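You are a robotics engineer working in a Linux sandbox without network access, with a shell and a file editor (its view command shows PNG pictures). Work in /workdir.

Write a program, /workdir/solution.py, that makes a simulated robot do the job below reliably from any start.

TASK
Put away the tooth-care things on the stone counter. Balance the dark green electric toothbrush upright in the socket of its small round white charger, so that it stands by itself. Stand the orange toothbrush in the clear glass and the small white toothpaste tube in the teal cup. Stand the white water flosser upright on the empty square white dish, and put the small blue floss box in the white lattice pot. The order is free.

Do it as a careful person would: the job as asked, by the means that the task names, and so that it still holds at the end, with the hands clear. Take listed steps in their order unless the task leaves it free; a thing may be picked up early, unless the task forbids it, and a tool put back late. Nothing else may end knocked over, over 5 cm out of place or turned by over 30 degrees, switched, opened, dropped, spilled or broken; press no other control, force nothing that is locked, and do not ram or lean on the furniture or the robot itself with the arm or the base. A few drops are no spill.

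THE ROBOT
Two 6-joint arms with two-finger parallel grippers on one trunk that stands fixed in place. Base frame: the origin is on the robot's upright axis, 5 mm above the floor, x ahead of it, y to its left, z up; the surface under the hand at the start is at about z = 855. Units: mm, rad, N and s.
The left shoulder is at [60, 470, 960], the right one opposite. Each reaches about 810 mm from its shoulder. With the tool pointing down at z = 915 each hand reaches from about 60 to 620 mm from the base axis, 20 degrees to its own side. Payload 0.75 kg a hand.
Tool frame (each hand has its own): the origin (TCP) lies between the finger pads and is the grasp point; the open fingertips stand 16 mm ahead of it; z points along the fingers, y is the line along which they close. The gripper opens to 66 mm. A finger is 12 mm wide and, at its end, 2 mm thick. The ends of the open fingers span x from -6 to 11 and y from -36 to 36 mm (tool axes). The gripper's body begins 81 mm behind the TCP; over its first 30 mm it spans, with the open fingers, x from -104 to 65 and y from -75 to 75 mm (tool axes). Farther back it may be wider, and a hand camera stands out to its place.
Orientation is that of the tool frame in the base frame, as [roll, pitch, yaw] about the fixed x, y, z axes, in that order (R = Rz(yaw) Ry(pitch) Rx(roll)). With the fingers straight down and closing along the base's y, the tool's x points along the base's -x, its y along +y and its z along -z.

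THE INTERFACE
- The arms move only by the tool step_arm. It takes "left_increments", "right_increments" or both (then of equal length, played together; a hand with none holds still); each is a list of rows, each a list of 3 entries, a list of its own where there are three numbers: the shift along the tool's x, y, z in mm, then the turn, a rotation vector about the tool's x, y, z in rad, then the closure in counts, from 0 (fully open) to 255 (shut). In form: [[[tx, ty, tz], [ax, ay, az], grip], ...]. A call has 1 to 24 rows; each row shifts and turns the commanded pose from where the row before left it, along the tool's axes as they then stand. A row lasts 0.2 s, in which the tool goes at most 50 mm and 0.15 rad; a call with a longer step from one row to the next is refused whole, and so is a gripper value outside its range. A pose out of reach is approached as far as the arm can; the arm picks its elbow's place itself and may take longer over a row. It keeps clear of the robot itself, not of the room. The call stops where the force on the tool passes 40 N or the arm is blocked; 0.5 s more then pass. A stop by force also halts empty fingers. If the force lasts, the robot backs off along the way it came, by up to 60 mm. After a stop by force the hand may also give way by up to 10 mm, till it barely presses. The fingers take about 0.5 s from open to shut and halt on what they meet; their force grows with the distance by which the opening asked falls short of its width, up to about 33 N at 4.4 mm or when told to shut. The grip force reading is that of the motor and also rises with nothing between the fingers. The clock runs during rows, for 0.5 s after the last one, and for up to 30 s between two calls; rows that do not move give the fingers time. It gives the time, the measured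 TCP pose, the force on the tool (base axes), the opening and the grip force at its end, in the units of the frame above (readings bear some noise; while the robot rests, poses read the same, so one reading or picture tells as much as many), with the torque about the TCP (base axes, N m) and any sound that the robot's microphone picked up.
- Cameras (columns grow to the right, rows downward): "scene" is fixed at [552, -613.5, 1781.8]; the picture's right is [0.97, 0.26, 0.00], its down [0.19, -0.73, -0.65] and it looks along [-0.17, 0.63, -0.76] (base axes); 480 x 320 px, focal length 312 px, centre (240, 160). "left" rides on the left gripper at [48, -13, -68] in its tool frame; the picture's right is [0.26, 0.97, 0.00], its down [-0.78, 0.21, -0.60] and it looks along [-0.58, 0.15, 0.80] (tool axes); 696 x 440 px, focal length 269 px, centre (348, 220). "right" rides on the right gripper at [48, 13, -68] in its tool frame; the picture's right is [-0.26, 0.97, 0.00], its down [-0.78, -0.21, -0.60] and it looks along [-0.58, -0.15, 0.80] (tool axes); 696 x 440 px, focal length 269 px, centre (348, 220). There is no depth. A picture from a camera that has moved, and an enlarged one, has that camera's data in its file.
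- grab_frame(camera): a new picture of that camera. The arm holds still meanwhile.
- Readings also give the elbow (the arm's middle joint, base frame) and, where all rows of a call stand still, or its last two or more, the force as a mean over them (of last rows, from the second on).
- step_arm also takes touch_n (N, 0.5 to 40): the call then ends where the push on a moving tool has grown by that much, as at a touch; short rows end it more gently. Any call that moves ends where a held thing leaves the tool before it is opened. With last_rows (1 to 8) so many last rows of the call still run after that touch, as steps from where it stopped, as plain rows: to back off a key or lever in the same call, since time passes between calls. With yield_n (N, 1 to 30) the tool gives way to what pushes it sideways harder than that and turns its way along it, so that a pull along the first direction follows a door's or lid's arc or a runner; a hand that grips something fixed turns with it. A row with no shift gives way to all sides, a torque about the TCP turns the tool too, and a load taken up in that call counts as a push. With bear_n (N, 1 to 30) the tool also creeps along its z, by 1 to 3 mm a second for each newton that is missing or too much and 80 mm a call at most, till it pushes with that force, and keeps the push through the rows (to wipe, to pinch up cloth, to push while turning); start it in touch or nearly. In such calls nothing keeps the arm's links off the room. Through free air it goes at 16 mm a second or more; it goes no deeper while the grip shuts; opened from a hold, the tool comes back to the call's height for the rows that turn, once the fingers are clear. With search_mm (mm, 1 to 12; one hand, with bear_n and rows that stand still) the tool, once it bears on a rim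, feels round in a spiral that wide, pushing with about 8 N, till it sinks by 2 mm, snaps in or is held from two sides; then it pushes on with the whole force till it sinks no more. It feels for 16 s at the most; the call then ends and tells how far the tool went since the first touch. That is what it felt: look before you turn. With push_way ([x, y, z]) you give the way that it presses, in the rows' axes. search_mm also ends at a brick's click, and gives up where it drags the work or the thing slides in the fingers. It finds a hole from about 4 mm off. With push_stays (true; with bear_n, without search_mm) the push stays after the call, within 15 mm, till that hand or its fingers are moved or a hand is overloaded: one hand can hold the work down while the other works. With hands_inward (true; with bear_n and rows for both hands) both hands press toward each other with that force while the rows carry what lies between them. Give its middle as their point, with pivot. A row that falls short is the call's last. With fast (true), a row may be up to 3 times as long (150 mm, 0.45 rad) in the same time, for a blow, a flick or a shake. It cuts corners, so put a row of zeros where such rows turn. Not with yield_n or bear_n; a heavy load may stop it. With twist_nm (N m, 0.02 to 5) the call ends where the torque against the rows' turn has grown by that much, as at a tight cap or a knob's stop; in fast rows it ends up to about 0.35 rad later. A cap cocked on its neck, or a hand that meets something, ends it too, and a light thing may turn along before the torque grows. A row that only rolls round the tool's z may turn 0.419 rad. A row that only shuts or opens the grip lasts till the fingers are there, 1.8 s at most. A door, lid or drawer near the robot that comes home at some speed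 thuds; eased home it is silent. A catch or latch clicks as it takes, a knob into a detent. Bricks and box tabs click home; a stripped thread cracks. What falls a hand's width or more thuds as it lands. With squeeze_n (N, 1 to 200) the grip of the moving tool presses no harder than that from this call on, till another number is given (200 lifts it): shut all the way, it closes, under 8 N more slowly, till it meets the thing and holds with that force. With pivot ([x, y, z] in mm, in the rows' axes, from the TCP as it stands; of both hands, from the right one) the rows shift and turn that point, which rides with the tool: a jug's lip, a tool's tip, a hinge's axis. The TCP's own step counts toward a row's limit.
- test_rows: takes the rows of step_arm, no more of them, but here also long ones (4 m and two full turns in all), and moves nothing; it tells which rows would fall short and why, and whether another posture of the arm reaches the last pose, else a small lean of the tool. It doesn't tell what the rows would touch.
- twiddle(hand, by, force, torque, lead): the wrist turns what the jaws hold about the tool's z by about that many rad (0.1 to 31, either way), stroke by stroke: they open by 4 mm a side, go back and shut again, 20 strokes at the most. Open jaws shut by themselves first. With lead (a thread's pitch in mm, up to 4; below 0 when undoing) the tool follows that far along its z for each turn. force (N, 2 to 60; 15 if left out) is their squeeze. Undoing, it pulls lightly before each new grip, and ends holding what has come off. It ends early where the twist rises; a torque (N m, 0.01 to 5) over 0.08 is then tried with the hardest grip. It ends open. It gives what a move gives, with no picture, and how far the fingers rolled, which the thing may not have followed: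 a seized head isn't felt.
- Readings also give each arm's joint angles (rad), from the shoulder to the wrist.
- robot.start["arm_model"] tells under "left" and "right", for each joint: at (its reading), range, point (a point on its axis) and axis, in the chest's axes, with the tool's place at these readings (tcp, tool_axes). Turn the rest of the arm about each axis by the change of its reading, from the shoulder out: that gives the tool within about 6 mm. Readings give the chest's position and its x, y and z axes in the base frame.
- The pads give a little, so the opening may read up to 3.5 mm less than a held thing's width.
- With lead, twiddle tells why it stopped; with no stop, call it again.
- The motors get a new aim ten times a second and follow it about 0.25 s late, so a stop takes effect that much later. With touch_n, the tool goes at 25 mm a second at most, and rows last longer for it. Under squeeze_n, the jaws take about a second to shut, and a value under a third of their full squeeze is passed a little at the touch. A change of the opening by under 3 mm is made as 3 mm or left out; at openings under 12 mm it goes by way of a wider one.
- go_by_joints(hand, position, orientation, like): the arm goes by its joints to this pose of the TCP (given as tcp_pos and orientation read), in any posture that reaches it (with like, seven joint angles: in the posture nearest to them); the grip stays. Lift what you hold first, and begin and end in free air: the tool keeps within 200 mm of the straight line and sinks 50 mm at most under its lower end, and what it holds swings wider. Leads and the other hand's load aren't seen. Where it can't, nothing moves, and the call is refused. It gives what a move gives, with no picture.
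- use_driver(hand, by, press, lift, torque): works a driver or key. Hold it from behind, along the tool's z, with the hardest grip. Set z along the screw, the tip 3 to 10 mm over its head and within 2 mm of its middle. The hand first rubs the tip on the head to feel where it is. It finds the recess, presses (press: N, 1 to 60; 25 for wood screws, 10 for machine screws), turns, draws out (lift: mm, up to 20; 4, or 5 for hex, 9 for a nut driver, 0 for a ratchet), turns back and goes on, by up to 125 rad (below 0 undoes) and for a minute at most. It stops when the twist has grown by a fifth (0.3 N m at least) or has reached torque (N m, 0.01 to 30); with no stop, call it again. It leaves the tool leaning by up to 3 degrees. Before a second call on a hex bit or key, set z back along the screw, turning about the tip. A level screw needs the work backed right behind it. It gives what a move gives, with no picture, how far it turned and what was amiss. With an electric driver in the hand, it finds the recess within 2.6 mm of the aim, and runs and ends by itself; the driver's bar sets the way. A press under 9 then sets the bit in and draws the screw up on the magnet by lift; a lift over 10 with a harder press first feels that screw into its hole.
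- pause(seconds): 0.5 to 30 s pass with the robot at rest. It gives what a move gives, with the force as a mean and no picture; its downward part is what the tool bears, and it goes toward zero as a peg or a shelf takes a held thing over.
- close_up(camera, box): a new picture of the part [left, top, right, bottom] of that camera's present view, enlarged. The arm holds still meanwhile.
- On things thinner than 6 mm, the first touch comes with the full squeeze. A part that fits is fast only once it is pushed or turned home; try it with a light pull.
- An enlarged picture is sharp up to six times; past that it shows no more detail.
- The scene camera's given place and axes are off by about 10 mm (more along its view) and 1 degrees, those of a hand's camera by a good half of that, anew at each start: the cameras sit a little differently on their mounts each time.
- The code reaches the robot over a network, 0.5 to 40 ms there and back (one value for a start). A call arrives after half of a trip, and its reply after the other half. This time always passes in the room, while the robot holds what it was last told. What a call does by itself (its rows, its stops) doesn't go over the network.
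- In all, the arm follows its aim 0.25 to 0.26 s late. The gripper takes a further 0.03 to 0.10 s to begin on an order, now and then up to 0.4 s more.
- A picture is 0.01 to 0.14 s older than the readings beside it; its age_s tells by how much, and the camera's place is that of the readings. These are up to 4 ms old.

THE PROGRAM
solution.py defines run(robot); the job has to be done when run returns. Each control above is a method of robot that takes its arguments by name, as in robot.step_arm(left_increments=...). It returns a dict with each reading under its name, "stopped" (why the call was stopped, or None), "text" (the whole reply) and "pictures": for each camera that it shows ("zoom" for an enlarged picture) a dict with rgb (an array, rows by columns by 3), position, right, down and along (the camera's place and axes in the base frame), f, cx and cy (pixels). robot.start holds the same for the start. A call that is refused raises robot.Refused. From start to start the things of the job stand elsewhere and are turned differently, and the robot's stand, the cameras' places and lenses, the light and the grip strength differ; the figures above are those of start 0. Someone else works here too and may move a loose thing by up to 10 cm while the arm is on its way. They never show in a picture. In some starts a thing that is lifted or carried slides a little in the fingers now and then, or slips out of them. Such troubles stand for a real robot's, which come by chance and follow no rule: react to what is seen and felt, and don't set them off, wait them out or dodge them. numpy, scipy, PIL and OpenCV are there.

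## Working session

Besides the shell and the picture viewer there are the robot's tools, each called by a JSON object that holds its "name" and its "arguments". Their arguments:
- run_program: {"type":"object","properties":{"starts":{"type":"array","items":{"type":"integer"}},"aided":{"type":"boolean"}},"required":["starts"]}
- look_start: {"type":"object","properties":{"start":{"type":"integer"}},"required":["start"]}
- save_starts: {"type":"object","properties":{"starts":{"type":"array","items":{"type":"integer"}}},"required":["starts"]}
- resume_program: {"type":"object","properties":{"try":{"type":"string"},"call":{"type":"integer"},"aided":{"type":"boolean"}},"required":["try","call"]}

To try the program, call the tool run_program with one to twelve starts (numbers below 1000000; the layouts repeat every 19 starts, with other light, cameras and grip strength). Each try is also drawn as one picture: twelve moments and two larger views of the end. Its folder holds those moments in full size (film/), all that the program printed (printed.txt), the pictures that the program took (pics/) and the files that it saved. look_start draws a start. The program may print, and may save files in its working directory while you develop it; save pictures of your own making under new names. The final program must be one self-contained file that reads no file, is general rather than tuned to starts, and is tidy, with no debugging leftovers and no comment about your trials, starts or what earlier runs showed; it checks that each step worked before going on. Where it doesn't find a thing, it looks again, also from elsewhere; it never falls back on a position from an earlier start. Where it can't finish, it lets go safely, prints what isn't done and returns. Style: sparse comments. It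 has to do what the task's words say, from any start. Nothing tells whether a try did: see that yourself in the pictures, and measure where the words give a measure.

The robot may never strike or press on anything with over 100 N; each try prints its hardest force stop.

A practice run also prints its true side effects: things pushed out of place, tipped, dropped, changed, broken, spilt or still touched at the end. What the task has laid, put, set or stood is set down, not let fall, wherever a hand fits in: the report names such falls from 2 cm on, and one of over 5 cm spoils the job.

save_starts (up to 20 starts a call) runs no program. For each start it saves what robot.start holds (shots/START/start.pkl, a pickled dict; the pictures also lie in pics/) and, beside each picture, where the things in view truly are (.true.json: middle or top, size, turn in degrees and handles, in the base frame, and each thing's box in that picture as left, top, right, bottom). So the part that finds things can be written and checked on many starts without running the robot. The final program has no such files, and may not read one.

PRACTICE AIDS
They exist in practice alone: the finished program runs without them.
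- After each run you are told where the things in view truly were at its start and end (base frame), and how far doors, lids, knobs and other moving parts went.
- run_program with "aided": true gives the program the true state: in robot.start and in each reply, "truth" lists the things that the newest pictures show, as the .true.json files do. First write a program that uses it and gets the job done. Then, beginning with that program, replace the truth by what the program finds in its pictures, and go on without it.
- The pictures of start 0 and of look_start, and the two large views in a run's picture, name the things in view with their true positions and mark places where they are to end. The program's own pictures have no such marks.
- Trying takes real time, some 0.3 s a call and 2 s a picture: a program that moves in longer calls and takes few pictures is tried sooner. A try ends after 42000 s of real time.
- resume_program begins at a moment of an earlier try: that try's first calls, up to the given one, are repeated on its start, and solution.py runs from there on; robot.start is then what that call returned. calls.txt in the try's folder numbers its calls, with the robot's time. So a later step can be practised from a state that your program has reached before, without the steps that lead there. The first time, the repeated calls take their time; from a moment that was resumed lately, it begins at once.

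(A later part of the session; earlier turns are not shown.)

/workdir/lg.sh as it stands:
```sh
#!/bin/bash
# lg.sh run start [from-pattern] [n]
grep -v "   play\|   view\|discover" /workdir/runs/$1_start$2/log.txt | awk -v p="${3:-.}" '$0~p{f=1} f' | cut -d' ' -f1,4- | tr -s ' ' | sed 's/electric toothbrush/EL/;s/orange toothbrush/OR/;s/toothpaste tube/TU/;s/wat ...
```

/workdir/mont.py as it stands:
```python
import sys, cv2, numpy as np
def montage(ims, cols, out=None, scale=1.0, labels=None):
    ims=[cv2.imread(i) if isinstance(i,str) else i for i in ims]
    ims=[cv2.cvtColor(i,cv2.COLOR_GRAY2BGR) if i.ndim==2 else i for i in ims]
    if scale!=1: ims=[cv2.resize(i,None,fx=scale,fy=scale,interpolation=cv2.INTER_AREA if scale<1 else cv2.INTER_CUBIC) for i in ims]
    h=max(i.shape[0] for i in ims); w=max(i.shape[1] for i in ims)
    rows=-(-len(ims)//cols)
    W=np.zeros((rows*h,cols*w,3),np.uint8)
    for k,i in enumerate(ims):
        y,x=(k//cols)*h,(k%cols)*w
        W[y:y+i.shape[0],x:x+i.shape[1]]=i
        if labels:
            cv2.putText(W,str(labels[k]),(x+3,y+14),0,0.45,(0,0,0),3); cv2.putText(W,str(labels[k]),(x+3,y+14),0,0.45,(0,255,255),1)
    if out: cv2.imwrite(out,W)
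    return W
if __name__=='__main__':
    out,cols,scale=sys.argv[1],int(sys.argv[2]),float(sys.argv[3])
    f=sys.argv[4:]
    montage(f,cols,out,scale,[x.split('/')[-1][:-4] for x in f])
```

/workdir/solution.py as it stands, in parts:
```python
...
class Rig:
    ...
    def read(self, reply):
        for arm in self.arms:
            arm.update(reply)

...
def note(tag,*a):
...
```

{"name": "run_program", "arguments": {"starts": [203,228,229,230,231,232,233,234,235,236,237,238]}}

```text
start 203: the program ran to its end; ended at 454 s after 607 calls; force stops 0; side effects: none; picture: runs/021_start203/film.png
truly, at the start (base frame, mm): electric toothbrush middle [487.0, -109.0, 971.0], turned 93.0 degrees; toothbrush charger top [603.0, -33.0, 872.0], turned -87.0 degrees; toothbrush middle [389.0, -111.0, 865.0], turned 93.0 degrees; tooth glass middle [456.0, -29.0, 910.0], turned 60.0 degrees; toothpaste tube middle [376.0, 113.0, 904.0], turned -36.0 degrees; rinsing cup middle [518.0, 83.0, 910.0], turned 93.0 degrees; water flosser middle [397.0, -429.0, 977.0], turned -104.0 degrees; tablet dish middle [497.0, -261.0, 864.0], turned 2.0 degrees; dental floss box middle [412.0, 312.0, 866.0], turned 40.0 degrees; lattice pot middle [503.0, 187.0, 901.0], turned 78.0 degrees; brush head middle [497.0, -108.0, 1073.0], turned to -40.0 degrees (shut -40.0, open 40.0); blue dental floss lid middle [412.0, 312.0, 875.0], turned to -0.0 degrees (shut 0.0, open 120.0); pill crusher lever middle [696.0, -219.0, 990.0], turned to 0.0 degrees (shut 0.0, open 80.0); toothbrush charger middle [603.0, -33.0, 874.0], turned -87.0 degrees; pill crusher middle [647.0, -222.0, 886.0], turned -87.0 degrees
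truly, at the end (base frame, mm): electric toothbrush middle [605.0, -32.0, 983.0], turned 75.0 degrees; toothbrush charger top [604.0, -32.0, 872.0], turned -87.0 degrees; toothbrush middle [460.0, -9.0, 945.0], turned 88.0 degrees; tooth glass middle [456.0, -29.0, 910.0], turned 60.0 degrees; toothpaste tube middle [528.0, 73.0, 908.0], turned -43.0 degrees; rinsing cup middle [518.0, 83.0, 910.0], turned 93.0 degrees; water flosser middle [496.0, -258.0, 981.0], turned -101.0 degrees; tablet dish middle [497.0, -261.0, 864.0], turned 2.0 degrees; dental floss box middle [502.0, 190.0, 870.0], turned -85.0 degrees; lattice pot middle [504.0, 187.0, 901.0], turned 78.0 degrees; polishing cloth middle [420.0, 458.0, 866.0], its own corners [[548.0, 412.0, 863.0], [547.0, 416.0, 869.0], [308.0, 390.0, 869.0], [309.0, 386.0, 863.0]], 52% lying open; water flosser button middle [507.0, -260.0, 989.0], slid to -0.0 (shut 0.0, open 3.0); counter stop valve middle [378.0, 734.0, 960.0], turned to 90.0 degrees (shut 0.0, open 90.0); make-up brush middle [580.0, -556.0, 874.0], turned 95.0 degrees; gold ring middle [633.0, -458.0, 867.0], turned 93.0 degrees; blue dental floss lid middle [502.0, 190.0, 879.0], turned to -0.0 degrees (shut 0.0, open 120.0)
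truly, parts that move: brush head turns from -40 (shut) to 40 (open) degrees: -40 at the start, -40 to -40 on the way, -40 at the end; blue dental floss lid turns from 0 (shut) to 120 (open) degrees: -0 at the start, -0 to -0 on the way, -0 at the end; pill crusher lever turns from 0 (shut) to 80 (open) degrees: 0 at the start, 0 to 0 on the way, 0 at the end; electric toothbrush button slides from 0 (shut) to 2 (open) mm: -0 at the start, -0 to -0 on the way, -0 at the end; water flosser button slides from 0 (shut) to 3 (open) mm: -0 at the start, -0 to -0 on the way, -0 at the end; ultrasonic cleaner lid turns from 0 (shut) to 100 (open) degrees: -0 at the start, -0 to -0 on the way, -0 at the end; counter stop valve turns from 0 (shut) to 90 (open) degrees: 90 at the start, 90 to 90 on the way, 90 at the end; facial steamer switch turns from -8 (shut) to 8 (open) degrees: -8 at the start, -8 to -8 on the way, -8 at the end

start 228: the program ran to its end; ended at 397 s after 571 calls; force stops 0; side effects: none; picture: runs/021_start228/film.png
truly, at the start (base frame, mm): electric toothbrush middle [568.0, 121.0, 966.0], turned 83.0 degrees; toothbrush charger top [696.0, 176.0, 867.0], turned -97.0 degrees; toothbrush middle [472.0, 134.0, 860.0], turned 83.0 degrees; tooth glass middle [485.0, 280.0, 905.0], turned -100.0 degrees; toothpaste tube middle [539.0, 360.0, 898.0], turned -3.0 degrees; rinsing cup middle [626.0, 365.0, 905.0], turned 140.0 degrees; water flosser middle [502.0, -266.0, 972.0], turned -104.0 degrees; tablet dish middle [550.0, -36.0, 859.0], turned -89.0 degrees; dental floss box middle [484.0, 442.0, 862.0], turned 88.0 degrees; lattice pot middle [635.0, 478.0, 895.0], turned -14.0 degrees; brush head middle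 [578.0, 120.0, 1068.0], turned to -40.0 degrees (shut -40.0, open 40.0); blue dental floss lid middle [484.0, 442.0, 871.0], turned to -0.0 degrees (shut 0.0, open 120.0); nail gel brush middle [592.0, -602.0, 861.0], turned 87.0 degrees; make-up sponge middle [561.0, -674.0, 867.0]; make-up brush middle [592.0, -335.0, 870.0], turned 85.0 degrees
truly, at the end (base frame, mm): electric toothbrush middle [696.0, 177.0, 978.0], turned 78.0 degrees; toothbrush charger top [696.0, 176.0, 867.0], turned -97.0 degrees; toothbrush middle [488.0, 299.0, 940.0], turned 86.0 degrees; tooth glass middle [486.0, 280.0, 905.0], turned -100.0 degrees; toothpaste tube middle [636.0, 366.0, 902.0], turned 0.0 degrees; rinsing cup middle [626.0, 365.0, 905.0], turned 140.0 degrees; water flosser middle [550.0, -35.0, 976.0], turned -69.0 degrees; tablet dish middle [550.0, -36.0, 859.0], turned -89.0 degrees; dental floss box middle [634.0, 480.0, 865.0], turned 33.0 degrees; lattice pot middle [636.0, 481.0, 895.0], turned -14.0 degrees; blue dental floss lid middle [635.0, 479.0, 874.0], turned to -0.0 degrees (shut 0.0, open 120.0); nail gel brush middle [592.0, -602.0, 861.0], turned 87.0 degrees; make-up sponge middle [561.0, -674.0, 867.0]; make-up brush middle [592.0, -335.0, 870.0], turned 85.0 degrees; wax disc middle [652.0, -416.0, 866.0], turned 83.0 degrees
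truly, parts that move: brush head turns from -40 (shut) to 40 (open) degrees: -40 at the start, -40 to -40 on the way, -40 at the end; blue dental floss lid turns from 0 (shut) to 120 (open) degrees: -0 at the start, -0 to -0 on the way, -0 at the end; electric toothbrush button slides from 0 (shut) to 2 (open) mm: -0 at the start, -0 to -0 on the way, -0 at the end; water flosser button slides from 0 (shut) to 3 (open) mm: -0 at the start, -0 to -0 on the way, -0 at the end; pill crusher lever turns from 0 (shut) to 80 (open) degrees: 0 at the start, 0 to 0 on the way, 0 at the end; facial steamer switch turns from -8 (shut) to 8 (open) degrees: -8 at the start, -8 to -8 on the way, -8 at the end; ultrasonic cleaner start button slides from 0 (shut) to 3 (open) mm: -0 at the start, -0 to -0 on the way, -0 at the end
floss box: it is not seen where it was set down

start 229: the program ran to its end; ended at 438 s after 584 calls; force stops 0; side effects: none; picture: runs/021_start229/film.png
truly, at the start (base frame, mm): electric toothbrush middle [577.0, 20.0, 973.0], turned 94.0 degrees; toothbrush charger top [691.0, 99.0, 874.0], turned -86.0 degrees; toothbrush middle [479.0, 15.0, 866.0], turned 94.0 degrees; tooth glass middle [590.0, 115.0, 912.0], turned -171.0 degrees; toothpaste tube middle [384.0, 257.0, 905.0], turned -1.0 degrees; rinsing cup middle [568.0, 222.0, 912.0], turned 1.0 degrees; water flosser middle [442.0, -206.0, 979.0], turned 61.0 degrees; tablet dish middle [580.0, -138.0, 866.0], turned -179.0 degrees; dental floss box middle [480.0, 359.0, 868.0], turned 153.0 degrees; lattice pot middle [579.0, 348.0, 902.0], turned 22.0 degrees; blue dental floss lid middle [481.0, 359.0, 878.0], turned to -0.0 degrees (shut 0.0,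 open 120.0)
truly, at the end (base frame, mm): electric toothbrush middle [690.0, 98.0, 985.0], turned 178.0 degrees; toothbrush charger top [690.0, 98.0, 874.0], turned -85.0 degrees; toothbrush middle [593.0, 139.0, 952.0], turned 90.0 degrees; tooth glass middle [590.0, 115.0, 912.0], turned -171.0 degrees; toothpaste tube middle [577.0, 211.0, 909.0], turned -46.0 degrees; rinsing cup middle [568.0, 222.0, 912.0], turned 1.0 degrees; water flosser middle [584.0, -136.0, 983.0], turned 80.0 degrees; tablet dish middle [580.0, -138.0, 866.0], turned -179.0 degrees; dental floss box middle [582.0, 336.0, 891.0], turned -151.0 degrees; lattice pot middle [577.0, 345.0, 902.0], turned 20.0 degrees; polishing cloth middle [493.0, 585.0, 867.0], its own corners [[622.0, 542.0, 865.0], [620.0, 546.0, 870.0], [382.0, 514.0, 870.0], [384.0, 509.0, 865.0]], 52% lying open; blue dental floss lid middle [577.0, 345.0, 893.0], turned to 0.0 degrees (shut 0.0, open 120.0)
truly, parts that move: blue dental floss lid turns from 0 (shut) to 120 (open) degrees: -0 at the start, -0 to -0 on the way, 0 at the end; water flosser button slides from 0 (shut) to 3 (open) mm: -0 at the start, -0 to -0 on the way, -0 at the end; brush head turns from -40 (shut) to 40 (open) degrees: -40 at the start, -40 to -40 on the way, -40 at the end; electric toothbrush button slides from 0 (shut) to 2 (open) mm: -0 at the start, -0 to -0 on the way, -0 at the end; pill crusher lever turns from 0 (shut) to 80 (open) degrees: 0 at the start, 0 to 0 on the way, 0 at the end; facial steamer switch turns from -8 (shut) to 8 (open) degrees: -8 at the start, -8 to -8 on the way, -8 at the end; counter stop valve turns from 0 (shut) to 90 (open) degrees: 90 at the start, 90 to 90 on the way, 90 at the end

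start 230: the program ran to its end; ended at 439 s after 589 calls; force stops 0; side effects: none; picture: runs/021_start230/film.png
truly, at the start (base frame, mm): electric toothbrush middle [524.0, -44.0, 965.0], turned 87.0 degrees; toothbrush charger top [648.0, 19.0, 866.0], turned -93.0 degrees; toothbrush middle [427.0, -37.0, 859.0], turned 87.0 degrees; tooth glass middle [551.0, 42.0, 904.0], turned 146.0 degrees; toothpaste tube middle [411.0, 164.0, 897.0], turned 69.0 degrees; rinsing cup middle [527.0, 156.0, 904.0], turned 106.0 degrees; water flosser middle [543.0, -342.0, 971.0], turned -143.0 degrees; tablet dish middle [510.0, -163.0, 858.0], turned -74.0 degrees; dental floss box middle [374.0, 286.0, 861.0], turned -110.0 degrees; lattice pot middle [548.0, 303.0, 897.0], turned 56.0 degrees; brush head middle [534.0, -45.0, 1067.0], turned to -40.0 degrees (shut -40.0, open 40.0); blue dental floss lid middle [373.0, 286.0, 870.0], turned to -0.0 degrees (shut 0.0, open 120.0); water flosser button middle [550.0, -351.0, 979.0], slid to -0.0 (shut 0.0, open 3.0)
truly, at the end (base frame, mm): electric toothbrush middle [646.0, 21.0, 977.0], turned 60.0 degrees; toothbrush charger top [646.0, 21.0, 866.0], turned -94.0 degrees; toothbrush middle [566.0, 55.0, 939.0], turned 45.0 degrees; tooth glass middle [551.0, 42.0, 904.0], turned 146.0 degrees; toothpaste tube middle [538.0, 147.0, 901.0], turned 139.0 degrees; rinsing cup middle [527.0, 156.0, 904.0], turned 106.0 degrees; water flosser middle [509.0, -162.0, 975.0], turned -120.0 degrees; tablet dish middle [510.0, -163.0, 858.0], turned -74.0 degrees; dental floss box middle [548.0, 298.0, 865.0], turned 31.0 degrees; lattice pot middle [549.0, 301.0, 897.0], turned 56.0 degrees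; polishing cloth middle [515.0, 526.0, 860.0], its own corners [[637.0, 467.0, 857.0], [636.0, 471.0, 863.0], [396.0, 470.0, 863.0], [397.0, 466.0, 857.0]], 52% lying open; make-up brush middle [577.0, -498.0, 869.0], turned 89.0 degrees; water flosser button middle [519.0, -168.0, 983.0], slid to -0.0 (shut 0.0, open 3.0); blue dental floss lid middle [548.0, 297.0, 874.0], turned to -0.0 degrees (shut 0.0, open 120.0); gold ring middle [635.0, -406.0, 861.0], turned 87.0 degrees; wax disc middle [644.0, -527.0, 865.0], turned 87.0 degrees
truly, parts that move: brush head turns from -40 (shut) to 40 (open) degrees: -40 at the start, -40 to -40 on the way, -40 at the end; blue dental floss lid turns from 0 (shut) to 120 (open) degrees: -0 at the start, -0 to -0 on the way, -0 at the end; water flosser button slides from 0 (shut) to 3 (open) mm: -0 at the start, -0 to -0 on the way, -0 at the end; electric toothbrush button slides from 0 (shut) to 2 (open) mm: -0 at the start, -0 to -0 on the way, -0 at the end; pill crusher lever turns from 0 (shut) to 80 (open) degrees: 0 at the start, 0 to 0 on the way, 0 at the end; counter stop valve turns from 0 (shut) to 90 (open) degrees: 90 at the start, 90 to 90 on the way, 90 at the end; facial steamer switch turns from -8 (shut) to 8 (open) degrees: -8 at the start, -8 to -8 on the way, -8 at the end
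floss box: it is not where it was

start 231: the program ran to its end; ended at 420 s after 550 calls; force stops 0; side effects: none; picture: runs/021_start231/film.png
truly, at the start (base frame, mm): electric toothbrush middle [520.0, -148.0, 971.0], turned 87.0 degrees; toothbrush charger top [643.0, -85.0, 872.0], turned -93.0 degrees; toothbrush middle [423.0, -141.0, 865.0], turned 87.0 degrees; tooth glass middle [539.0, -70.0, 910.0], turned 83.0 degrees; toothpaste tube middle [371.0, 59.0, 904.0], turned 8.0 degrees; rinsing cup middle [485.0, 36.0, 910.0], turned -105.0 degrees; water flosser middle [512.0, -430.0, 977.0], turned -38.0 degrees; tablet dish middle [506.0, -270.0, 864.0], turned 1.0 degrees; dental floss box middle [445.0, 292.0, 867.0], turned 179.0 degrees; lattice pot middle [438.0, 169.0, 902.0], turned 28.0 degrees; blue dental floss lid middle [445.0, 290.0, 883.0], turned to 18.8 degrees (shut 0.0, open 120.0); make-up brush middle [572.0, -602.0, 875.0], turned 89.0 degrees
truly, at the end (base frame, mm): electric toothbrush middle [644.0, -83.0, 983.0], turned 50.0 degrees; toothbrush charger top [644.0, -83.0, 872.0], turned -93.0 degrees; toothbrush middle [561.0, -69.0, 945.0], turned -2.0 degrees; tooth glass middle [539.0, -70.0, 910.0], turned 83.0 degrees; toothpaste tube middle [483.0, 36.0, 908.0], turned -20.0 degrees; rinsing cup middle [485.0, 36.0, 910.0], turned -105.0 degrees; water flosser middle [508.0, -272.0, 981.0], turned 0.0 degrees; tablet dish middle [506.0, -270.0, 864.0], turned 1.0 degrees; dental floss box middle [456.0, 176.0, 887.0], turned 112.0 degrees; lattice pot middle [437.0, 168.0, 902.0], turned 27.0 degrees; water flosser button middle [508.0, -261.0, 989.0], slid to -0.0 (shut 0.0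, open 3.0); counter stop valve middle [496.0, 701.0, 960.0], turned to 90.0 degrees (shut 0.0, open 90.0); polishing cloth middle [511.0, 422.0, 866.0], its own corners [[633.0, 364.0, 863.0], [632.0, 368.0, 869.0], [392.0, 367.0, 869.0], [393.0, 362.0, 863.0]], 52% lying open; make-up brush middle [572.0, -602.0, 875.0], turned 89.0 degrees; gold ring middle [630.0, -510.0, 867.0], turned 87.0 degrees; blue dental floss lid middle [441.0, 170.0, 887.0], turned to 17.6 degrees (shut 0.0, open 120.0)
truly, parts that move: blue dental floss lid turns from 0 (shut) to 120 (open) degrees: 18.8 at the start, 17.6 to 18.8 on the way, 17.6 at the end; brush head turns from -40 (shut) to 40 (open) degrees: -40 at the start, -40 to -40 on the way, -40 at the end; electric toothbrush button slides from 0 (shut) to 2 (open) mm: -0 at the start, -0 to -0 on the way, -0 at the end; pill crusher lever turns from 0 (shut) to 80 (open) degrees: 0 at the start, 0 to 0 on the way, 0 at the end; counter stop valve turns from 0 (shut) to 90 (open) degrees: 90 at the start, 90 to 90 on the way, 90 at the end; water flosser button slides from 0 (shut) to 3 (open) mm: -0 at the start, -0 to -0 on the way, -0 at the end; facial steamer switch turns from -8 (shut) to 8 (open) degrees: -8 at the start, -8 to -8 on the way, -8 at the end

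start 232: the program ran to its end; ended at 435 s after 563 calls; force stops 0; side effects: none; picture: runs/021_start232/film.png
truly, at the start (base frame, mm): electric toothbrush middle [544.0, 13.0, 973.0], turned 90.0 degrees; toothbrush charger top [664.0, 82.0, 874.0], turned -90.0 degrees; toothbrush middle [446.0, 15.0, 867.0], turned 90.0 degrees; tooth glass middle [541.0, 104.0, 912.0], turned 115.0 degrees; toothpaste tube middle [446.0, 353.0, 906.0], turned 119.0 degrees; rinsing cup middle [582.0, 277.0, 912.0], turned 114.0 degrees; water flosser middle [399.0, -223.0, 980.0], turned 31.0 degrees; tablet dish middle [544.0, -127.0, 866.0], turned 90.0 degrees; dental floss box middle [443.0, 270.0, 869.0], turned 2.0 degrees; lattice pot middle [591.0, 417.0, 903.0], turned 171.0 degrees; blue dental floss lid middle [443.0, 269.0, 879.0], turned to -0.0 degrees (shut 0.0, open 120.0); water flosser button middle [393.0, -213.0, 987.0], slid to -0.0 (shut 0.0, open 3.0); make-up brush middle [615.0, -438.0, 878.0], turned 92.0 degrees
truly, at the end (base frame, mm): electric toothbrush middle [663.0, 82.0, 985.0], turned 54.0 degrees; toothbrush charger top [663.0, 82.0, 874.0], turned -90.0 degrees; toothbrush middle [556.0, 117.0, 948.0], turned 44.0 degrees; tooth glass middle [541.0, 104.0, 912.0], turned 114.0 degrees; toothpaste tube middle [591.0, 278.0, 910.0], turned 178.0 degrees; rinsing cup middle [582.0, 277.0, 912.0], turned 114.0 degrees; water flosser middle [546.0, -129.0, 984.0], turned 70.0 degrees; tablet dish middle [544.0, -127.0, 866.0], turned 90.0 degrees; dental floss box middle [598.0, 426.0, 891.0], turned -43.0 degrees; lattice pot middle [591.0, 416.0, 903.0], turned 172.0 degrees; polishing cloth middle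 [505.0, 582.0, 868.0], its own corners [[631.0, 530.0, 865.0], [630.0, 534.0, 871.0], [390.0, 520.0, 871.0], [391.0, 516.0, 866.0]], 52% lying open; blue dental floss lid middle [592.0, 419.0, 893.0], turned to 0.0 degrees (shut 0.0, open 120.0); make-up brush middle [615.0, -438.0, 878.0], turned 92.0 degrees; water flosser button middle [536.0, -125.0, 991.0], slid to -0.0 (shut 0.0, open 3.0)
truly, parts that move: blue dental floss lid turns from 0 (shut) to 120 (open) degrees: -0 at the start, -0 to -0 on the way, 0 at the end; water flosser button slides from 0 (shut) to 3 (open) mm: -0 at the start, -0 to -0 on the way, -0 at the end; brush head turns from -40 (shut) to 40 (open) degrees: -40 at the start, -40 to -40 on the way, -40 at the end; electric toothbrush button slides from 0 (shut) to 2 (open) mm: -0 at the start, -0 to -0 on the way, -0 at the end; pill crusher lever turns from 0 (shut) to 80 (open) degrees: 0 at the start, 0 to 0 on the way, 0 at the end; facial steamer switch turns from -8 (shut) to 8 (open) degrees: -8 at the start, -8 to -8 on the way, -8 at the end

start 233: the program ran to its end; ended at 353 s after 513 calls; force stops 0; side effects: none; picture: runs/021_start233/film.png
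truly, at the start (base frame, mm): electric toothbrush middle [513.0, -149.0, 975.0], turned 88.0 degrees; toothbrush charger top [635.0, -82.0, 876.0], turned -92.0 degrees; toothbrush middle [416.0, -144.0, 869.0], turned 88.0 degrees; tooth glass middle [550.0, -69.0, 914.0], turned -5.0 degrees; toothpaste tube middle [450.0, 151.0, 907.0], turned -108.0 degrees; rinsing cup middle [527.0, 60.0, 914.0], turned 106.0 degrees; water flosser middle [344.0, -329.0, 981.0], turned 25.0 degrees; tablet dish middle [502.0, -293.0, 868.0], turned -165.0 degrees; dental floss box middle [371.0, 294.0, 870.0], turned -146.0 degrees; lattice pot middle [540.0, 236.0, 904.0], turned -90.0 degrees; blue dental floss lid middle [371.0, 294.0, 884.0], turned to 10.5 degrees (shut 0.0, open 120.0); make-up brush middle [578.0, -601.0, 879.0], turned 90.0 degrees
truly, at the end (base frame, mm): electric toothbrush middle [635.0, -82.0, 987.0], turned 70.0 degrees; toothbrush charger top [635.0, -82.0, 876.0], turned -93.0 degrees; toothbrush middle [566.0, -55.0, 948.0], turned 46.0 degrees; tooth glass middle [550.0, -69.0, 914.0], turned -5.0 degrees; toothpaste tube middle [538.0, 50.0, 911.0], turned -46.0 degrees; rinsing cup middle [527.0, 60.0, 914.0], turned 106.0 degrees; water flosser middle [503.0, -294.0, 985.0], turned 39.0 degrees; tablet dish middle [502.0, -293.0, 868.0], turned -165.0 degrees; dental floss box middle [543.0, 236.0, 891.0], turned -87.0 degrees; lattice pot middle [541.0, 236.0, 904.0], turned -90.0 degrees; water flosser button middle [496.0, -285.0, 993.0], slid to -0.0 (shut 0.0, open 3.0); polishing cloth middle [489.0, 421.0, 869.0], its own corners [[613.0, 365.0, 867.0], [612.0, 369.0, 873.0], [372.0, 362.0, 873.0], [372.0, 357.0, 867.0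]], 52% lying open; make-up brush middle [578.0, -601.0, 879.0], turned 90.0 degrees; blue dental floss lid middle [530.0, 235.0, 893.0], turned to 9.1 degrees (shut 0.0, open 120.0); gold ring middle [633.0, -508.0, 871.0], turned 89.0 degrees; silver bangle middle [660.0, -428.0, 871.0], turned 88.0 degrees
truly, parts that move: blue dental floss lid turns from 0 (shut) to 120 (open) degrees: 10.5 at the start, 9.1 to 10.5 on the way, 9.1 at the end; brush head turns from -40 (shut) to 40 (open) degrees: -40 at the start, -40 to -40 on the way, -40 at the end; electric toothbrush button slides from 0 (shut) to 2 (open) mm: -0 at the start, -0 to -0 on the way, -0 at the end; pill crusher lever turns from 0 (shut) to 80 (open) degrees: 0 at the start, 0 to 0 on the way, 0 at the end; water flosser button slides from 0 (shut) to 3 (open) mm: -0 at the start, -0 to -0 on the way, -0 at the end; counter stop valve turns from 0 (shut) to 90 (open) degrees: 90 at the start, 90 to 90 on the way, 90 at the end; facial steamer switch turns from -8 (shut) to 8 (open) degrees: -8 at the start, -8 to -8 on the way, -8 at the end; dental top drawer slides from 0 (shut) to 380 (open) mm: 0 at the start, 0 to 0 on the way, 0 at the end

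start 234: the program ran to its end; ended at 387 s after 551 calls; force stops 0; side effects: none; picture: runs/021_start234/film.png
truly, at the start (base frame, mm): electric toothbrush middle [505.0, 13.0, 965.0], turned 88.0 degrees; toothbrush charger top [627.0, 80.0, 866.0], turned -92.0 degrees; toothbrush middle [408.0, 18.0, 859.0], turned 88.0 degrees; tooth glass middle [529.0, 108.0, 904.0], turned 178.0 degrees; toothpaste tube middle [483.0, 295.0, 898.0], turned -30.0 degrees; rinsing cup middle [483.0, 207.0, 904.0], turned 138.0 degrees; water flosser middle [419.0, -331.0, 971.0], turned -77.0 degrees; tablet dish middle [492.0, -91.0, 858.0], turned 92.0 degrees; dental floss box middle [410.0, 382.0, 861.0], turned -19.0 degrees; lattice pot middle [508.0, 370.0, 896.0], turned -97.0 degrees; brush head middle [515.0, 13.0, 1067.0], turned to -40.0 degrees (shut -40.0, open 40.0); blue dental floss lid middle [410.0, 383.0, 876.0], turned to 14.9 degrees (shut 0.0, open 120.0); make-up brush middle [566.0, -439.0, 870.0], turned 90.0 degrees; toothbrush charger middle [627.0, 80.0, 868.0], turned -92.0 degrees; wax disc middle [639.0, -467.0, 865.0], turned 88.0 degrees; wax disc middle [637.0, -514.0, 865.0], turned 88.0 degrees
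truly, at the end (base frame, mm): electric toothbrush middle [628.0, 82.0, 977.0], turned 82.0 degrees; toothbrush charger top [628.0, 81.0, 866.0], turned -93.0 degrees; toothbrush middle [543.0, 121.0, 940.0], turned 45.0 degrees; tooth glass middle [529.0, 107.0, 904.0], turned 178.0 degrees; toothpaste tube middle [484.0, 208.0, 902.0], turned -31.0 degrees; rinsing cup middle [483.0, 207.0, 904.0], turned 138.0 degrees; water flosser middle [490.0, -90.0, 975.0], turned -69.0 degrees; tablet dish middle [492.0, -91.0, 858.0], turned 92.0 degrees; dental floss box middle [511.0, 355.0, 882.0], turned 13.0 degrees; lattice pot middle [508.0, 370.0, 896.0], turned -97.0 degrees; blue dental floss lid middle [507.0, 370.0, 882.0], turned to 14.8 degrees (shut 0.0, open 120.0); polishing cloth middle [480.0, 583.0, 860.0], its own corners [[604.0, 528.0, 857.0], [603.0, 532.0, 863.0], [363.0, 524.0, 863.0], [364.0, 519.0, 857.0]], 52% lying open; make-up brush middle [566.0, -439.0, 870.0], turned 90.0 degrees; wax disc middle [639.0, -467.0, 865.0], turned 88.0 degrees; wax disc middle [637.0, -514.0, 865.0], turned 88.0 degrees; gold ring middle [626.0, -345.0, 861.0], turned 89.0 degrees
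truly, parts that move: brush head turns from -40 (shut) to 40 (open) degrees: -40 at the start, -40 to -40 on the way, -40 at the end; blue dental floss lid turns from 0 (shut) to 120 (open) degrees: 14.9 at the start, 14.8 to 14.9 on the way, 14.8 at the end; electric toothbrush button slides from 0 (shut) to 2 (open) mm: -0 at the start, -0 to -0 on the way, -0 at the end; water flosser button slides from 0 (shut) to 3 (open) mm: -0 at the start, -0 to -0 on the way, -0 at the end; pill crusher lever turns from 0 (shut) to 80 (open) degrees: 0 at the start, 0 to 0 on the way, 0 at the end; facial steamer switch turns from -8 (shut) to 8 (open) degrees: -8 at the start, -8 to -8 on the way, -8 at the end

start 235: the program ran to its end; ended at 456 s after 586 calls; force stops 0; side effects: none; picture: runs/021_start235/film.png
truly, at the start (base frame, mm): electric toothbrush middle [489.0, -4.0, 966.0], turned 93.0 degrees; toothbrush charger top [605.0, 72.0, 867.0], turned -87.0 degrees; toothbrush middle [391.0, -7.0, 860.0], turned 93.0 degrees; tooth glass middle [423.0, 166.0, 905.0], turned -53.0 degrees; toothpaste tube middle [328.0, 127.0, 899.0], turned 82.0 degrees; rinsing cup middle [532.0, 206.0, 905.0], turned 114.0 degrees; water flosser middle [452.0, -297.0, 973.0], turned -60.0 degrees; tablet dish middle [474.0, -87.0, 859.0], turned -178.0 degrees; dental floss box middle [398.0, 430.0, 861.0], turned 142.0 degrees; lattice pot middle [441.0, 319.0, 896.0], turned 82.0 degrees; water flosser button middle [462.0, -292.0, 980.0], slid to -0.0 (shut 0.0, open 3.0); blue dental floss lid middle [398.0, 431.0, 870.0], turned to -0.0 degrees (shut 0.0, open 120.0); make-up brush middle [584.0, -450.0, 871.0], turned 95.0 degrees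; toothbrush charger middle [605.0, 72.0, 869.0], turned -87.0 degrees
truly, at the end (base frame, mm): electric toothbrush middle [605.0, 74.0, 978.0], turned 107.0 degrees; toothbrush charger top [605.0, 74.0, 867.0], turned -88.0 degrees; toothbrush middle [437.0, 181.0, 940.0], turned 49.0 degrees; tooth glass middle [423.0, 166.0, 905.0], turned -53.0 degrees; toothpaste tube middle [530.0, 194.0, 903.0], turned 91.0 degrees; rinsing cup middle [532.0, 206.0, 905.0], turned 114.0 degrees; water flosser middle [475.0, -88.0, 977.0], turned -19.0 degrees; tablet dish middle [474.0, -87.0, 859.0], turned -178.0 degrees; dental floss box middle [441.0, 315.0, 865.0], turned 106.0 degrees; lattice pot middle [442.0, 320.0, 896.0], turned 83.0 degrees; polishing cloth middle [419.0, 563.0, 861.0], its own corners [[547.0, 517.0, 858.0], [546.0, 521.0, 864.0], [307.0, 495.0, 864.0], [308.0, 490.0, 859.0]], 52% lying open; blue dental floss lid middle [442.0, 316.0, 874.0], turned to -0.0 degrees (shut 0.0, open 120.0); make-up brush middle [584.0, -450.0, 871.0], turned 95.0 degrees; counter stop valve middle [375.0, 838.0, 955.0], turned to 90.0 degrees (shut 0.0, open 90.0); wax disc middle [659.0, -471.0, 866.0], turned 93.0 degrees
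truly, parts that move: water flosser button slides from 0 (shut) to 3 (open) mm: -0 at the start, -0 to -0 on the way, -0 at the end; blue dental floss lid turns from 0 (shut) to 120 (open) degrees: -0 at the start, -0 to -0 on the way, -0 at the end; brush head turns from -40 (shut) to 40 (open) degrees: -40 at the start, -40 to -40 on the way, -40 at the end; electric toothbrush button slides from 0 (shut) to 2 (open) mm: -0 at the start, -0 to -0 on the way, -0 at the end; pill crusher lever turns from 0 (shut) to 80 (open) degrees: 0 at the start, 0 to 0 on the way, 0 at the end; counter stop valve turns from 0 (shut) to 90 (open) degrees: 90 at the start, 90 to 90 on the way, 90 at the end; facial steamer switch turns from -8 (shut) to 8 (open) degrees: -8 at the start, -8 to -8 on the way, -8 at the end
floss box: it is not where it was

start 236: the program ran to its end; ended at 379 s after 532 calls; force stops 0; side effects: none; picture: runs/021_start236/film.png
truly, at the start (base frame, mm): electric toothbrush middle [547.0, -5.0, 971.0], turned 89.0 degrees; toothbrush charger top [668.0, 63.0, 872.0], turned -91.0 degrees; toothbrush middle [450.0, -1.0, 865.0], turned 89.0 degrees; tooth glass middle [572.0, 66.0, 910.0], turned 103.0 degrees; toothpaste tube middle [387.0, 100.0, 903.0], turned -37.0 degrees; rinsing cup middle [554.0, 181.0, 910.0], turned -25.0 degrees; water flosser middle [566.0, -279.0, 977.0], turned 10.0 degrees; tablet dish middle [545.0, -145.0, 864.0], turned 89.0 degrees; dental floss box middle [399.0, 358.0, 866.0], turned 172.0 degrees; lattice pot middle [554.0, 387.0, 902.0], turned -159.0 degrees; brush head middle [557.0, -5.0, 1073.0], turned to -40.0 degrees (shut -40.0, open 40.0); blue dental floss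 lid middle [399.0, 359.0, 875.0], turned to -0.0 degrees (shut 0.0, open 120.0)
truly, at the end (base frame, mm): electric toothbrush middle [668.0, 63.0, 983.0], turned 60.0 degrees; toothbrush charger top [667.0, 63.0, 872.0], turned -91.0 degrees; toothbrush middle [572.0, 84.0, 946.0], turned 90.0 degrees; tooth glass middle [572.0, 66.0, 910.0], turned 103.0 degrees; toothpaste tube middle [563.0, 171.0, 907.0], turned -46.0 degrees; rinsing cup middle [554.0, 181.0, 910.0], turned -25.0 degrees; water flosser middle [546.0, -148.0, 981.0], turned -3.0 degrees; tablet dish middle [545.0, -145.0, 864.0], turned 89.0 degrees; dental floss box middle [558.0, 390.0, 870.0], turned -111.0 degrees; lattice pot middle [555.0, 387.0, 902.0], turned -159.0 degrees; polishing cloth middle [516.0, 565.0, 866.0], its own corners [[641.0, 511.0, 863.0], [640.0, 515.0, 869.0], [400.0, 504.0, 869.0], [400.0, 500.0, 863.0]], 52% lying open; blue dental floss lid middle [557.0, 390.0, 879.0], turned to -0.0 degrees (shut 0.0, open 120.0); make-up brush middle [613.0, -457.0, 876.0], turned 91.0 degrees; water flosser button middle [546.0, -136.0, 989.0], slid to -0.0 (shut 0.0, open 3.0)
truly, parts that move: brush head turns from -40 (shut) to 40 (open) degrees: -40 at the start, -40 to -40 on the way, -40 at the end; blue dental floss lid turns from 0 (shut) to 120 (open) degrees: -0 at the start, -0 to -0 on the way, -0 at the end; electric toothbrush button slides from 0 (shut) to 2 (open) mm: -0 at the start, -0 to -0 on the way, -0 at the end; water flosser button slides from 0 (shut) to 3 (open) mm: -0 at the start, -0 to -0 on the way, -0 at the end; pill crusher lever turns from 0 (shut) to 80 (open) degrees: 0 at the start, 0 to 0 on the way, 0 at the end; ultrasonic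 cleaner lid turns from 0 (shut) to 100 (open) degrees: -0 at the start, -0 to -0 on the way, -0 at the end; facial steamer switch turns from -8 (shut) to 8 (open) degrees: -8 at the start, -8 to -8 on the way, -8 at the end; dental top drawer slides from 0 (shut) to 380 (open) mm: 0 at the start, 0 to 0 on the way, 0 at the end

start 237: the program ran to its end; ended at 452 s after 594 calls; force stops 0; side effects: none; picture: runs/021_start237/film.png
truly, at the start (base frame, mm): electric toothbrush middle [471.0, -121.0, 963.0], turned 84.0 degrees; toothbrush charger top [598.0, -63.0, 864.0], turned -96.0 degrees; toothbrush middle [375.0, -109.0, 857.0], turned 84.0 degrees; tooth glass middle [470.0, -39.0, 902.0], turned 102.0 degrees; toothpaste tube middle [414.0, 68.0, 895.0], turned 18.0 degrees; rinsing cup middle [523.0, 103.0, 902.0], turned 10.0 degrees; water flosser middle [440.0, -409.0, 969.0], turned -17.0 degrees; tablet dish middle [455.0, -216.0, 856.0], turned 89.0 degrees; dental floss box middle [386.0, 159.0, 858.0], turned 154.0 degrees; lattice pot middle [535.0, 306.0, 892.0], turned 66.0 degrees; brush head middle [481.0, -122.0, 1065.0], turned to -40.0 degrees (shut -40.0, open 40.0); blue dental floss lid middle [386.0, 159.0, 867.0], turned to -0.0 degrees (shut 0.0, open 120.0); pill crusher lever middle [662.0, -261.0, 982.0], turned to 0.0 degrees (shut 0.0, open 80.0); toothbrush charger middle [598.0, -63.0, 866.0], turned -96.0 degrees; pill crusher middle [614.0, -256.0, 878.0], turned -96.0 degrees
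truly, at the end (base frame, mm): electric toothbrush middle [598.0, -62.0, 975.0], turned 30.0 degrees; toothbrush charger top [597.0, -62.0, 864.0], turned -96.0 degrees; toothbrush middle [472.0, -60.0, 936.0], turned -86.0 degrees; tooth glass middle [470.0, -38.0, 902.0], turned 102.0 degrees; toothpaste tube middle [536.0, 103.0, 899.0], turned -30.0 degrees; rinsing cup middle [523.0, 103.0, 902.0], turned 10.0 degrees; water flosser middle [457.0, -219.0, 973.0], turned 11.0 degrees; tablet dish middle [455.0, -216.0, 856.0], turned 89.0 degrees; dental floss box middle [544.0, 295.0, 879.0], turned -134.0 degrees; lattice pot middle [535.0, 305.0, 892.0], turned 65.0 degrees; water flosser button middle [454.0, -208.0, 981.0], slid to -0.0 (shut 0.0, open 3.0); polishing cloth middle [488.0, 449.0, 857.0], its own corners [[608.0, 385.0, 855.0], [607.0, 389.0, 861.0], [367.0, 399.0, 861.0], [368.0, 394.0, 855.0]], 52% lying open; make-up brush middle [503.0, -577.0, 867.0], turned 86.0 degrees; gold ring middle [565.0, -487.0, 858.0], turned 84.0 degrees; blue dental floss lid middle [538.0, 301.0, 881.0], turned to 0.0 degrees (shut 0.0, open 120.0); trinket dish middle [596.0, -435.0, 858.0], turned 84.0 degrees
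truly, parts that move: brush head turns from -40 (shut) to 40 (open) degrees: -40 at the start, -40 to -40 on the way, -40 at the end; blue dental floss lid turns from 0 (shut) to 120 (open) degrees: -0 at the start, -0 to -0 on the way, 0 at the end; pill crusher lever turns from 0 (shut) to 80 (open) degrees: 0 at the start, 0 to 0 on the way, 0 at the end; electric toothbrush button slides from 0 (shut) to 2 (open) mm: -0 at the start, -0 to -0 on the way, -0 at the end; ultrasonic cleaner start button slides from 0 (shut) to 3 (open) mm: -0 at the start, -0 to -0 on the way, -0 at the end; ultrasonic cleaner lid turns from 0 (shut) to 100 (open) degrees: -0 at the start, -0 to -0 on the way, -0 at the end; water flosser button slides from 0 (shut) to 3 (open) mm: -0 at the start, -0 to -0 on the way, -0 at the end; counter stop valve turns from 0 (shut) to 90 (open) degrees: 90 at the start, 90 to 90 on the way, 90 at the end

start 238: the program ran to its end; ended at 469 s after 663 calls; force stops 0; side effects: none; picture: runs/021_start238/film.png
truly, at the start (base frame, mm): electric toothbrush middle [542.0, -215.0, 980.0], turned 86.0 degrees; toothbrush charger top [667.0, -152.0, 881.0], turned -91.0 degrees; toothbrush middle [445.0, -207.0, 874.0], turned 86.0 degrees; tooth glass middle [544.0, -137.0, 919.0], turned 0.0 degrees; toothpaste tube middle [374.0, 45.0, 913.0], turned -61.0 degrees; rinsing cup middle [507.0, -15.0, 919.0], turned -179.0 degrees; water flosser middle [496.0, -479.0, 987.0], turned 123.0 degrees; tablet dish middle [534.0, -355.0, 873.0], turned 86.0 degrees; dental floss box middle [424.0, 117.0, 876.0], turned -26.0 degrees; lattice pot middle [554.0, 180.0, 911.0], turned 3.0 degrees; counter stop valve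 middle [524.0, 634.0, 969.0], turned to 90.0 degrees (shut 0.0, open 90.0); polishing cloth middle [537.0, 355.0, 875.0], its own corners [[660.0, 296.0, 872.0], [658.0, 300.0, 878.0], [418.0, 300.0, 878.0], [419.0, 296.0, 873.0]], 52% lying open
truly, at the end (base frame, mm): electric toothbrush middle [667.0, -149.0, 993.0], turned 72.0 degrees; toothbrush charger top [668.0, -151.0, 881.0], turned -92.0 degrees; toothbrush middle [544.0, -117.0, 955.0], turned 90.0 degrees; tooth glass middle [544.0, -137.0, 919.0], turned 0.0 degrees; toothpaste tube middle [519.0, -25.0, 917.0], turned -46.0 degrees; rinsing cup middle [507.0, -15.0, 919.0], turned -179.0 degrees; water flosser middle [537.0, -352.0, 991.0], turned 131.0 degrees; tablet dish middle [534.0, -355.0, 873.0], turned 86.0 degrees; dental floss box middle [566.0, 170.0, 899.0], turned -130.0 degrees; lattice pot middle [555.0, 179.0, 911.0], turned 2.0 degrees; counter stop valve middle [524.0, 634.0, 969.0], turned to 90.0 degrees (shut 0.0, open 90.0); polishing cloth middle [537.0, 355.0, 875.0], its own corners [[660.0, 296.0, 872.0], [658.0, 300.0, 878.0], [418.0, 300.0, 878.0], [419.0, 296.0, 873.0]], 52% lying open; make-up brush middle [587.0, -669.0, 883.0], turned 88.0 degrees; gold ring middle [650.0, -577.0, 876.0], turned 87.0 degrees; pill crusher lever middle [738.0, -347.0, 999.0], turned to 0.0 degrees (shut 0.0, open 80.0)
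truly, parts that move: counter stop valve turns from 0 (shut) to 90 (open) degrees: 90 at the start, 90 to 90 on the way, 90 at the end; water flosser button slides from 0 (shut) to 3 (open) mm: -0 at the start, -0 to -0 on the way, -0 at the end; brush head turns from -40 (shut) to 40 (open) degrees: -40 at the start, -40 to -40 on the way, -40 at the end; electric toothbrush button slides from 0 (shut) to 2 (open) mm: -0 at the start, -0 to -0 on the way, -0 at the end; blue dental floss lid turns from 0 (shut) to 120 (open) degrees: 11.9 at the start, 9.4 to 11.9 on the way, 9.4 at the end; pill crusher lever turns from 0 (shut) to 80 (open) degrees: 0 at the start, 0 to 0 on the way, 0 at the end; facial steamer switch turns from -8 (shut) to 8 (open) degrees: -8 at the start, -8 to -8 on the way, -8 at the end; dental top drawer slides from 0 (shut) to 380 (open) mm: 0 at the start, 0 to 0 on the way, 0 at the end
orange toothbrush: it cannot be set down as it is held
```

```bash
cd /workdir; W=150 ./lg.sh 021 229 "refit.*orange" 70 | grep " OR " | tail -5; echo; W=150 ./lg.sh 021 238 . 200 | grep " EL " | tail -6;  echo; W=150 ./lg.sh 021 203 . 30 | grep -v miss; grep -h " in #" runs/02[01]_start*/log.txt | grep orange | awk '{for(i=1;i<=NF;i++) if($i=="lean") printf "%s/%s/%s ", $(i+1), $(i+3), $(i+4)}'; python3 mont.py v/m.png 1 1 $(ls runs/021_start229/fits/*_in.png | tail -2) $(ls runs/021_start238/fits/*_in.png | tail -3 | head -1)
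```

```text
430 held #42 OR [595.9 132.5 1066.3] moved [0. -0.6 -1.1] 0.9° lean 19.7 foot 120.4 0.71 1.24
438 held #43 OR [595.4 132.9 996.2] moved [0.4 -0. -1. ] 1.4° lean 19.4 foot 50.2 0.73 1.61
447 held #44 OR [597.7 135.6 951.3] moved [-1.1 -0.3 1.4] 1.7° lean 20.3 foot 5.6 0.71 1.68
454 in #45 OR [598. 135.9 950.7] moved [0.4 0.3 -0.6] 0.3° lean 20.2 foot 5.1 0.74 2.32 [1.6 -5.1 2.4]
584 in #59 OR [597.6 135.8 951.4] moved [-0.4 -0.1 0.7] 4.7° lean 20.1 foot 5.7 0.77 3.39 [1.6 -5.4 2.8]

103 held #5 EL [654.2 -167.5 1024.8] moved [0.4 -0.4 -1. ] 2.9° lean 8.5 foot 45.4 0.86 1.03
111 held #6 EL [656. -165.8 1013.5] moved [-0.5 0. -0.5] 3.2° lean 8.5 foot 34.0 0.88 1.08
124 held #7 EL [669.3 -160. 992. ] moved [0.3 -0.5 1.9] 0.6° lean 0.5 foot 13.2 0.88 0.86
131 in #8 EL [669.1 -157.8 993.8] moved [-0.2 2.1 1.8] 5.5° lean 0.5 foot 15.1 0.88 1.86 [0.3 0.3 3.9]
455 in #43 EL [669.1 -157.4 994.2] moved [-0.1 0.4 0.4] 5.9° lean 0.6 foot 15.4 0.87 3.02 [0.2 0.3 3.7]
663 in #64 EL [669. -157.4 993.7] moved [-0. 0. -0.5] 3.4° lean 0.8 foot 14.9 0.86 2.38 [0.2 0.1 3.1]

68 find #1 dish [496.7 -260. 863.7] moved [0. 0.1 -0. ] 0.2° lean 0.0 foot -0.2 0.73 0.94
68 review []
72 refit #2 EL [485.9 -109.5 969.9] moved [-0. 0.1 0.2] 0.0° lean 0.0 foot 0.4 0.77 2.31
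77 refit #3 EL [485.7 -109.1 969.9] moved [-0.2 0.4 0. ] 0.0° lean 0.0 foot 0.4 0.78 1.90
79 gripped 25.30 26.00
87 held #4 EL [486. -106.4 1001.8] moved [0. 2.2 3.9] 3.5° lean 2.2 foot 31.9 0.82 1.19
95 held #5 EL [516. -90.4 1012.4] moved [0.2 -0.1 0.4] 0.8° lean 0.4 foot 42.9 0.86 1.06
103 held #6 EL [590.7 -44.1 1016.3] moved [0.4 -0.2 -0.3] 1.8° lean 7.6 foot 45.9 0.87 0.95
115 held #7 EL [589.8 -42.1 1010.9] moved [0.6 0.6 -5.5] 3.1° lean 7.8 foot 40.6 0.83 1.08
123 held #8 EL [589.2 -43.6 1019.4] moved [0.1 -0.3 1.1] 1.3° lean 8.9 foot 49.1 0.86 1.14
131 held #9 EL [591.9 -41.9 1004.8] moved [0.1 0.1 -0.3] 0.9° lean 8.9 foot 34.6 0.82 1.21
143 held #10 EL [603.1 -35.5 985.7] moved [0.4 -2.4 4.5] 2.5° lean 1.5 foot 15.9 0.88 0.97
150 held #11 EL [603.2 -35.5 985.5] moved [0.1 -0. -0.2] 1.7° lean 1.5 foot 15.7 0.87 0.98
157 held #12 EL [603.2 -35.5 985.4] moved [-0. 0. -0.1] 0.7° lean 1.6 foot 15.6 0.87 0.99
164 in #13 EL [603.7 -32.2 984.5] moved [0.5 3.2 -0.9] 2.8° lean 0.1 foot 15.0 0.89 1.96 [1.1 0.4 3.6]
166 plan TU 5.34 5.34
183 review []
187 refit #14 TU [375.1 113.6 902.4] moved [0.1 -0.1 -0.1] 0.7° lean 0.0 foot -0.0 0.83 2.69
192 refit #15 TU [375.1 113.5 902.5] moved [-0. -0.1 0.1] 0.9° lean 0.0 foot 0.1 0.80 2.65
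194 gripped 7.20 7
202 held #16 TU [375. 113. 925.8] moved [-0.1 0. 0.2] 0.7° lean 0.2 foot 23.3 0.80 2.30
20.1/0.6/0.40 28.4/4.2/0.75 29.0/5.0/0.78 23.2/7.2/0.47 28.7/5.9/0.78 22.7/7.5/0.37 28.9/5.6/0.77 28.8/5.4/0.79 28.8/6.4/0.77 28.8/6.1/0.77 90.4/29.9/0.00 27.6/2.1/0.10 18.7/-1.5/0.10 26.4/5.6/0.64 28.8/5.1/0.78 23.9/8.8/0.51 28.5/8.0/0.78 26.5/7.1/0.64 28.1/7.0/0.77 22.0/2.9/0.53 26.0/4.4/0.61 21.4/3.0/0.46 26.0/4.7/0.60 28.9/6.6/0.75 28.8/6.3/0.78 28.6/8.7/0.71 28.7/5.7/0.76 20.2/5.1/0.74 20.1/5.7/0.77 23.7/4.6/0.49 28.5/5.9/0.76 23.4/7.7/0.55 29.0/7.0/0.78 28.8/6.5/0.77 28.7/6.3/0.75 21.6/5.7/0.32 28.6/3.8/0.72 28.5/4.9/0.74 25.3/5.2/0.57 28.6/6.7/0.75 18.7/2.9/0.44 28.9/6.4/0.77 29.2/7.3/0.76 21.2/6.6/0.41 28.3/5.2/0.75 28.4/6.0/0.79 22.8/7.8/0.45 24.3/8.2/0.47 22.9/6.6/0.57 28.2/6.6/0.78 
```

View /workdir/v/m.png

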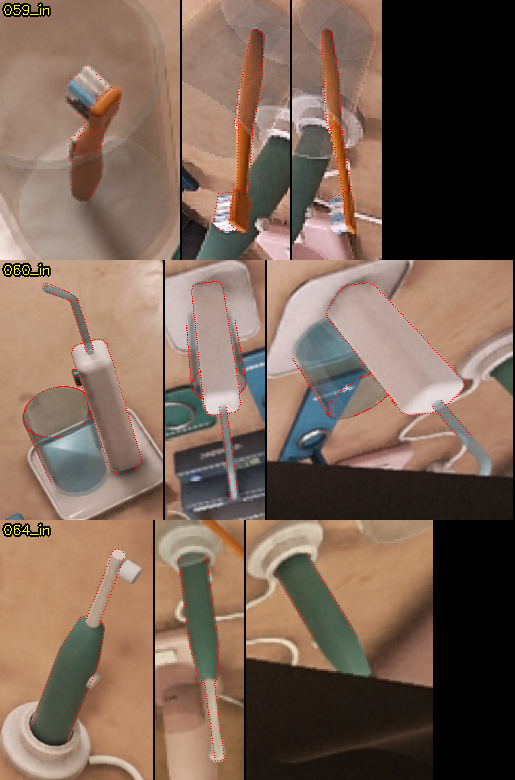

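```bash
cd /workdir && rm -rf runs/021_start*/pics; cat > final.sh <<'EOF'
#!/bin/bash
# builds the final solution.py: src without dev notes
cd /workdir; cat src/*.py | grep -v "note(\|view.found" | python3 -c "import sys;print(sys.stdin.read().rstrip())" > ${1:-solution.py}; python3 -c "import ast;ast.parse(open('${1:-solution.py}').read())" && wc -l ${1:-solution.py}
EOF
chmod +x final.sh; ./final.sh /tmp/final.py
```

```text
2089 /tmp/final.py
```

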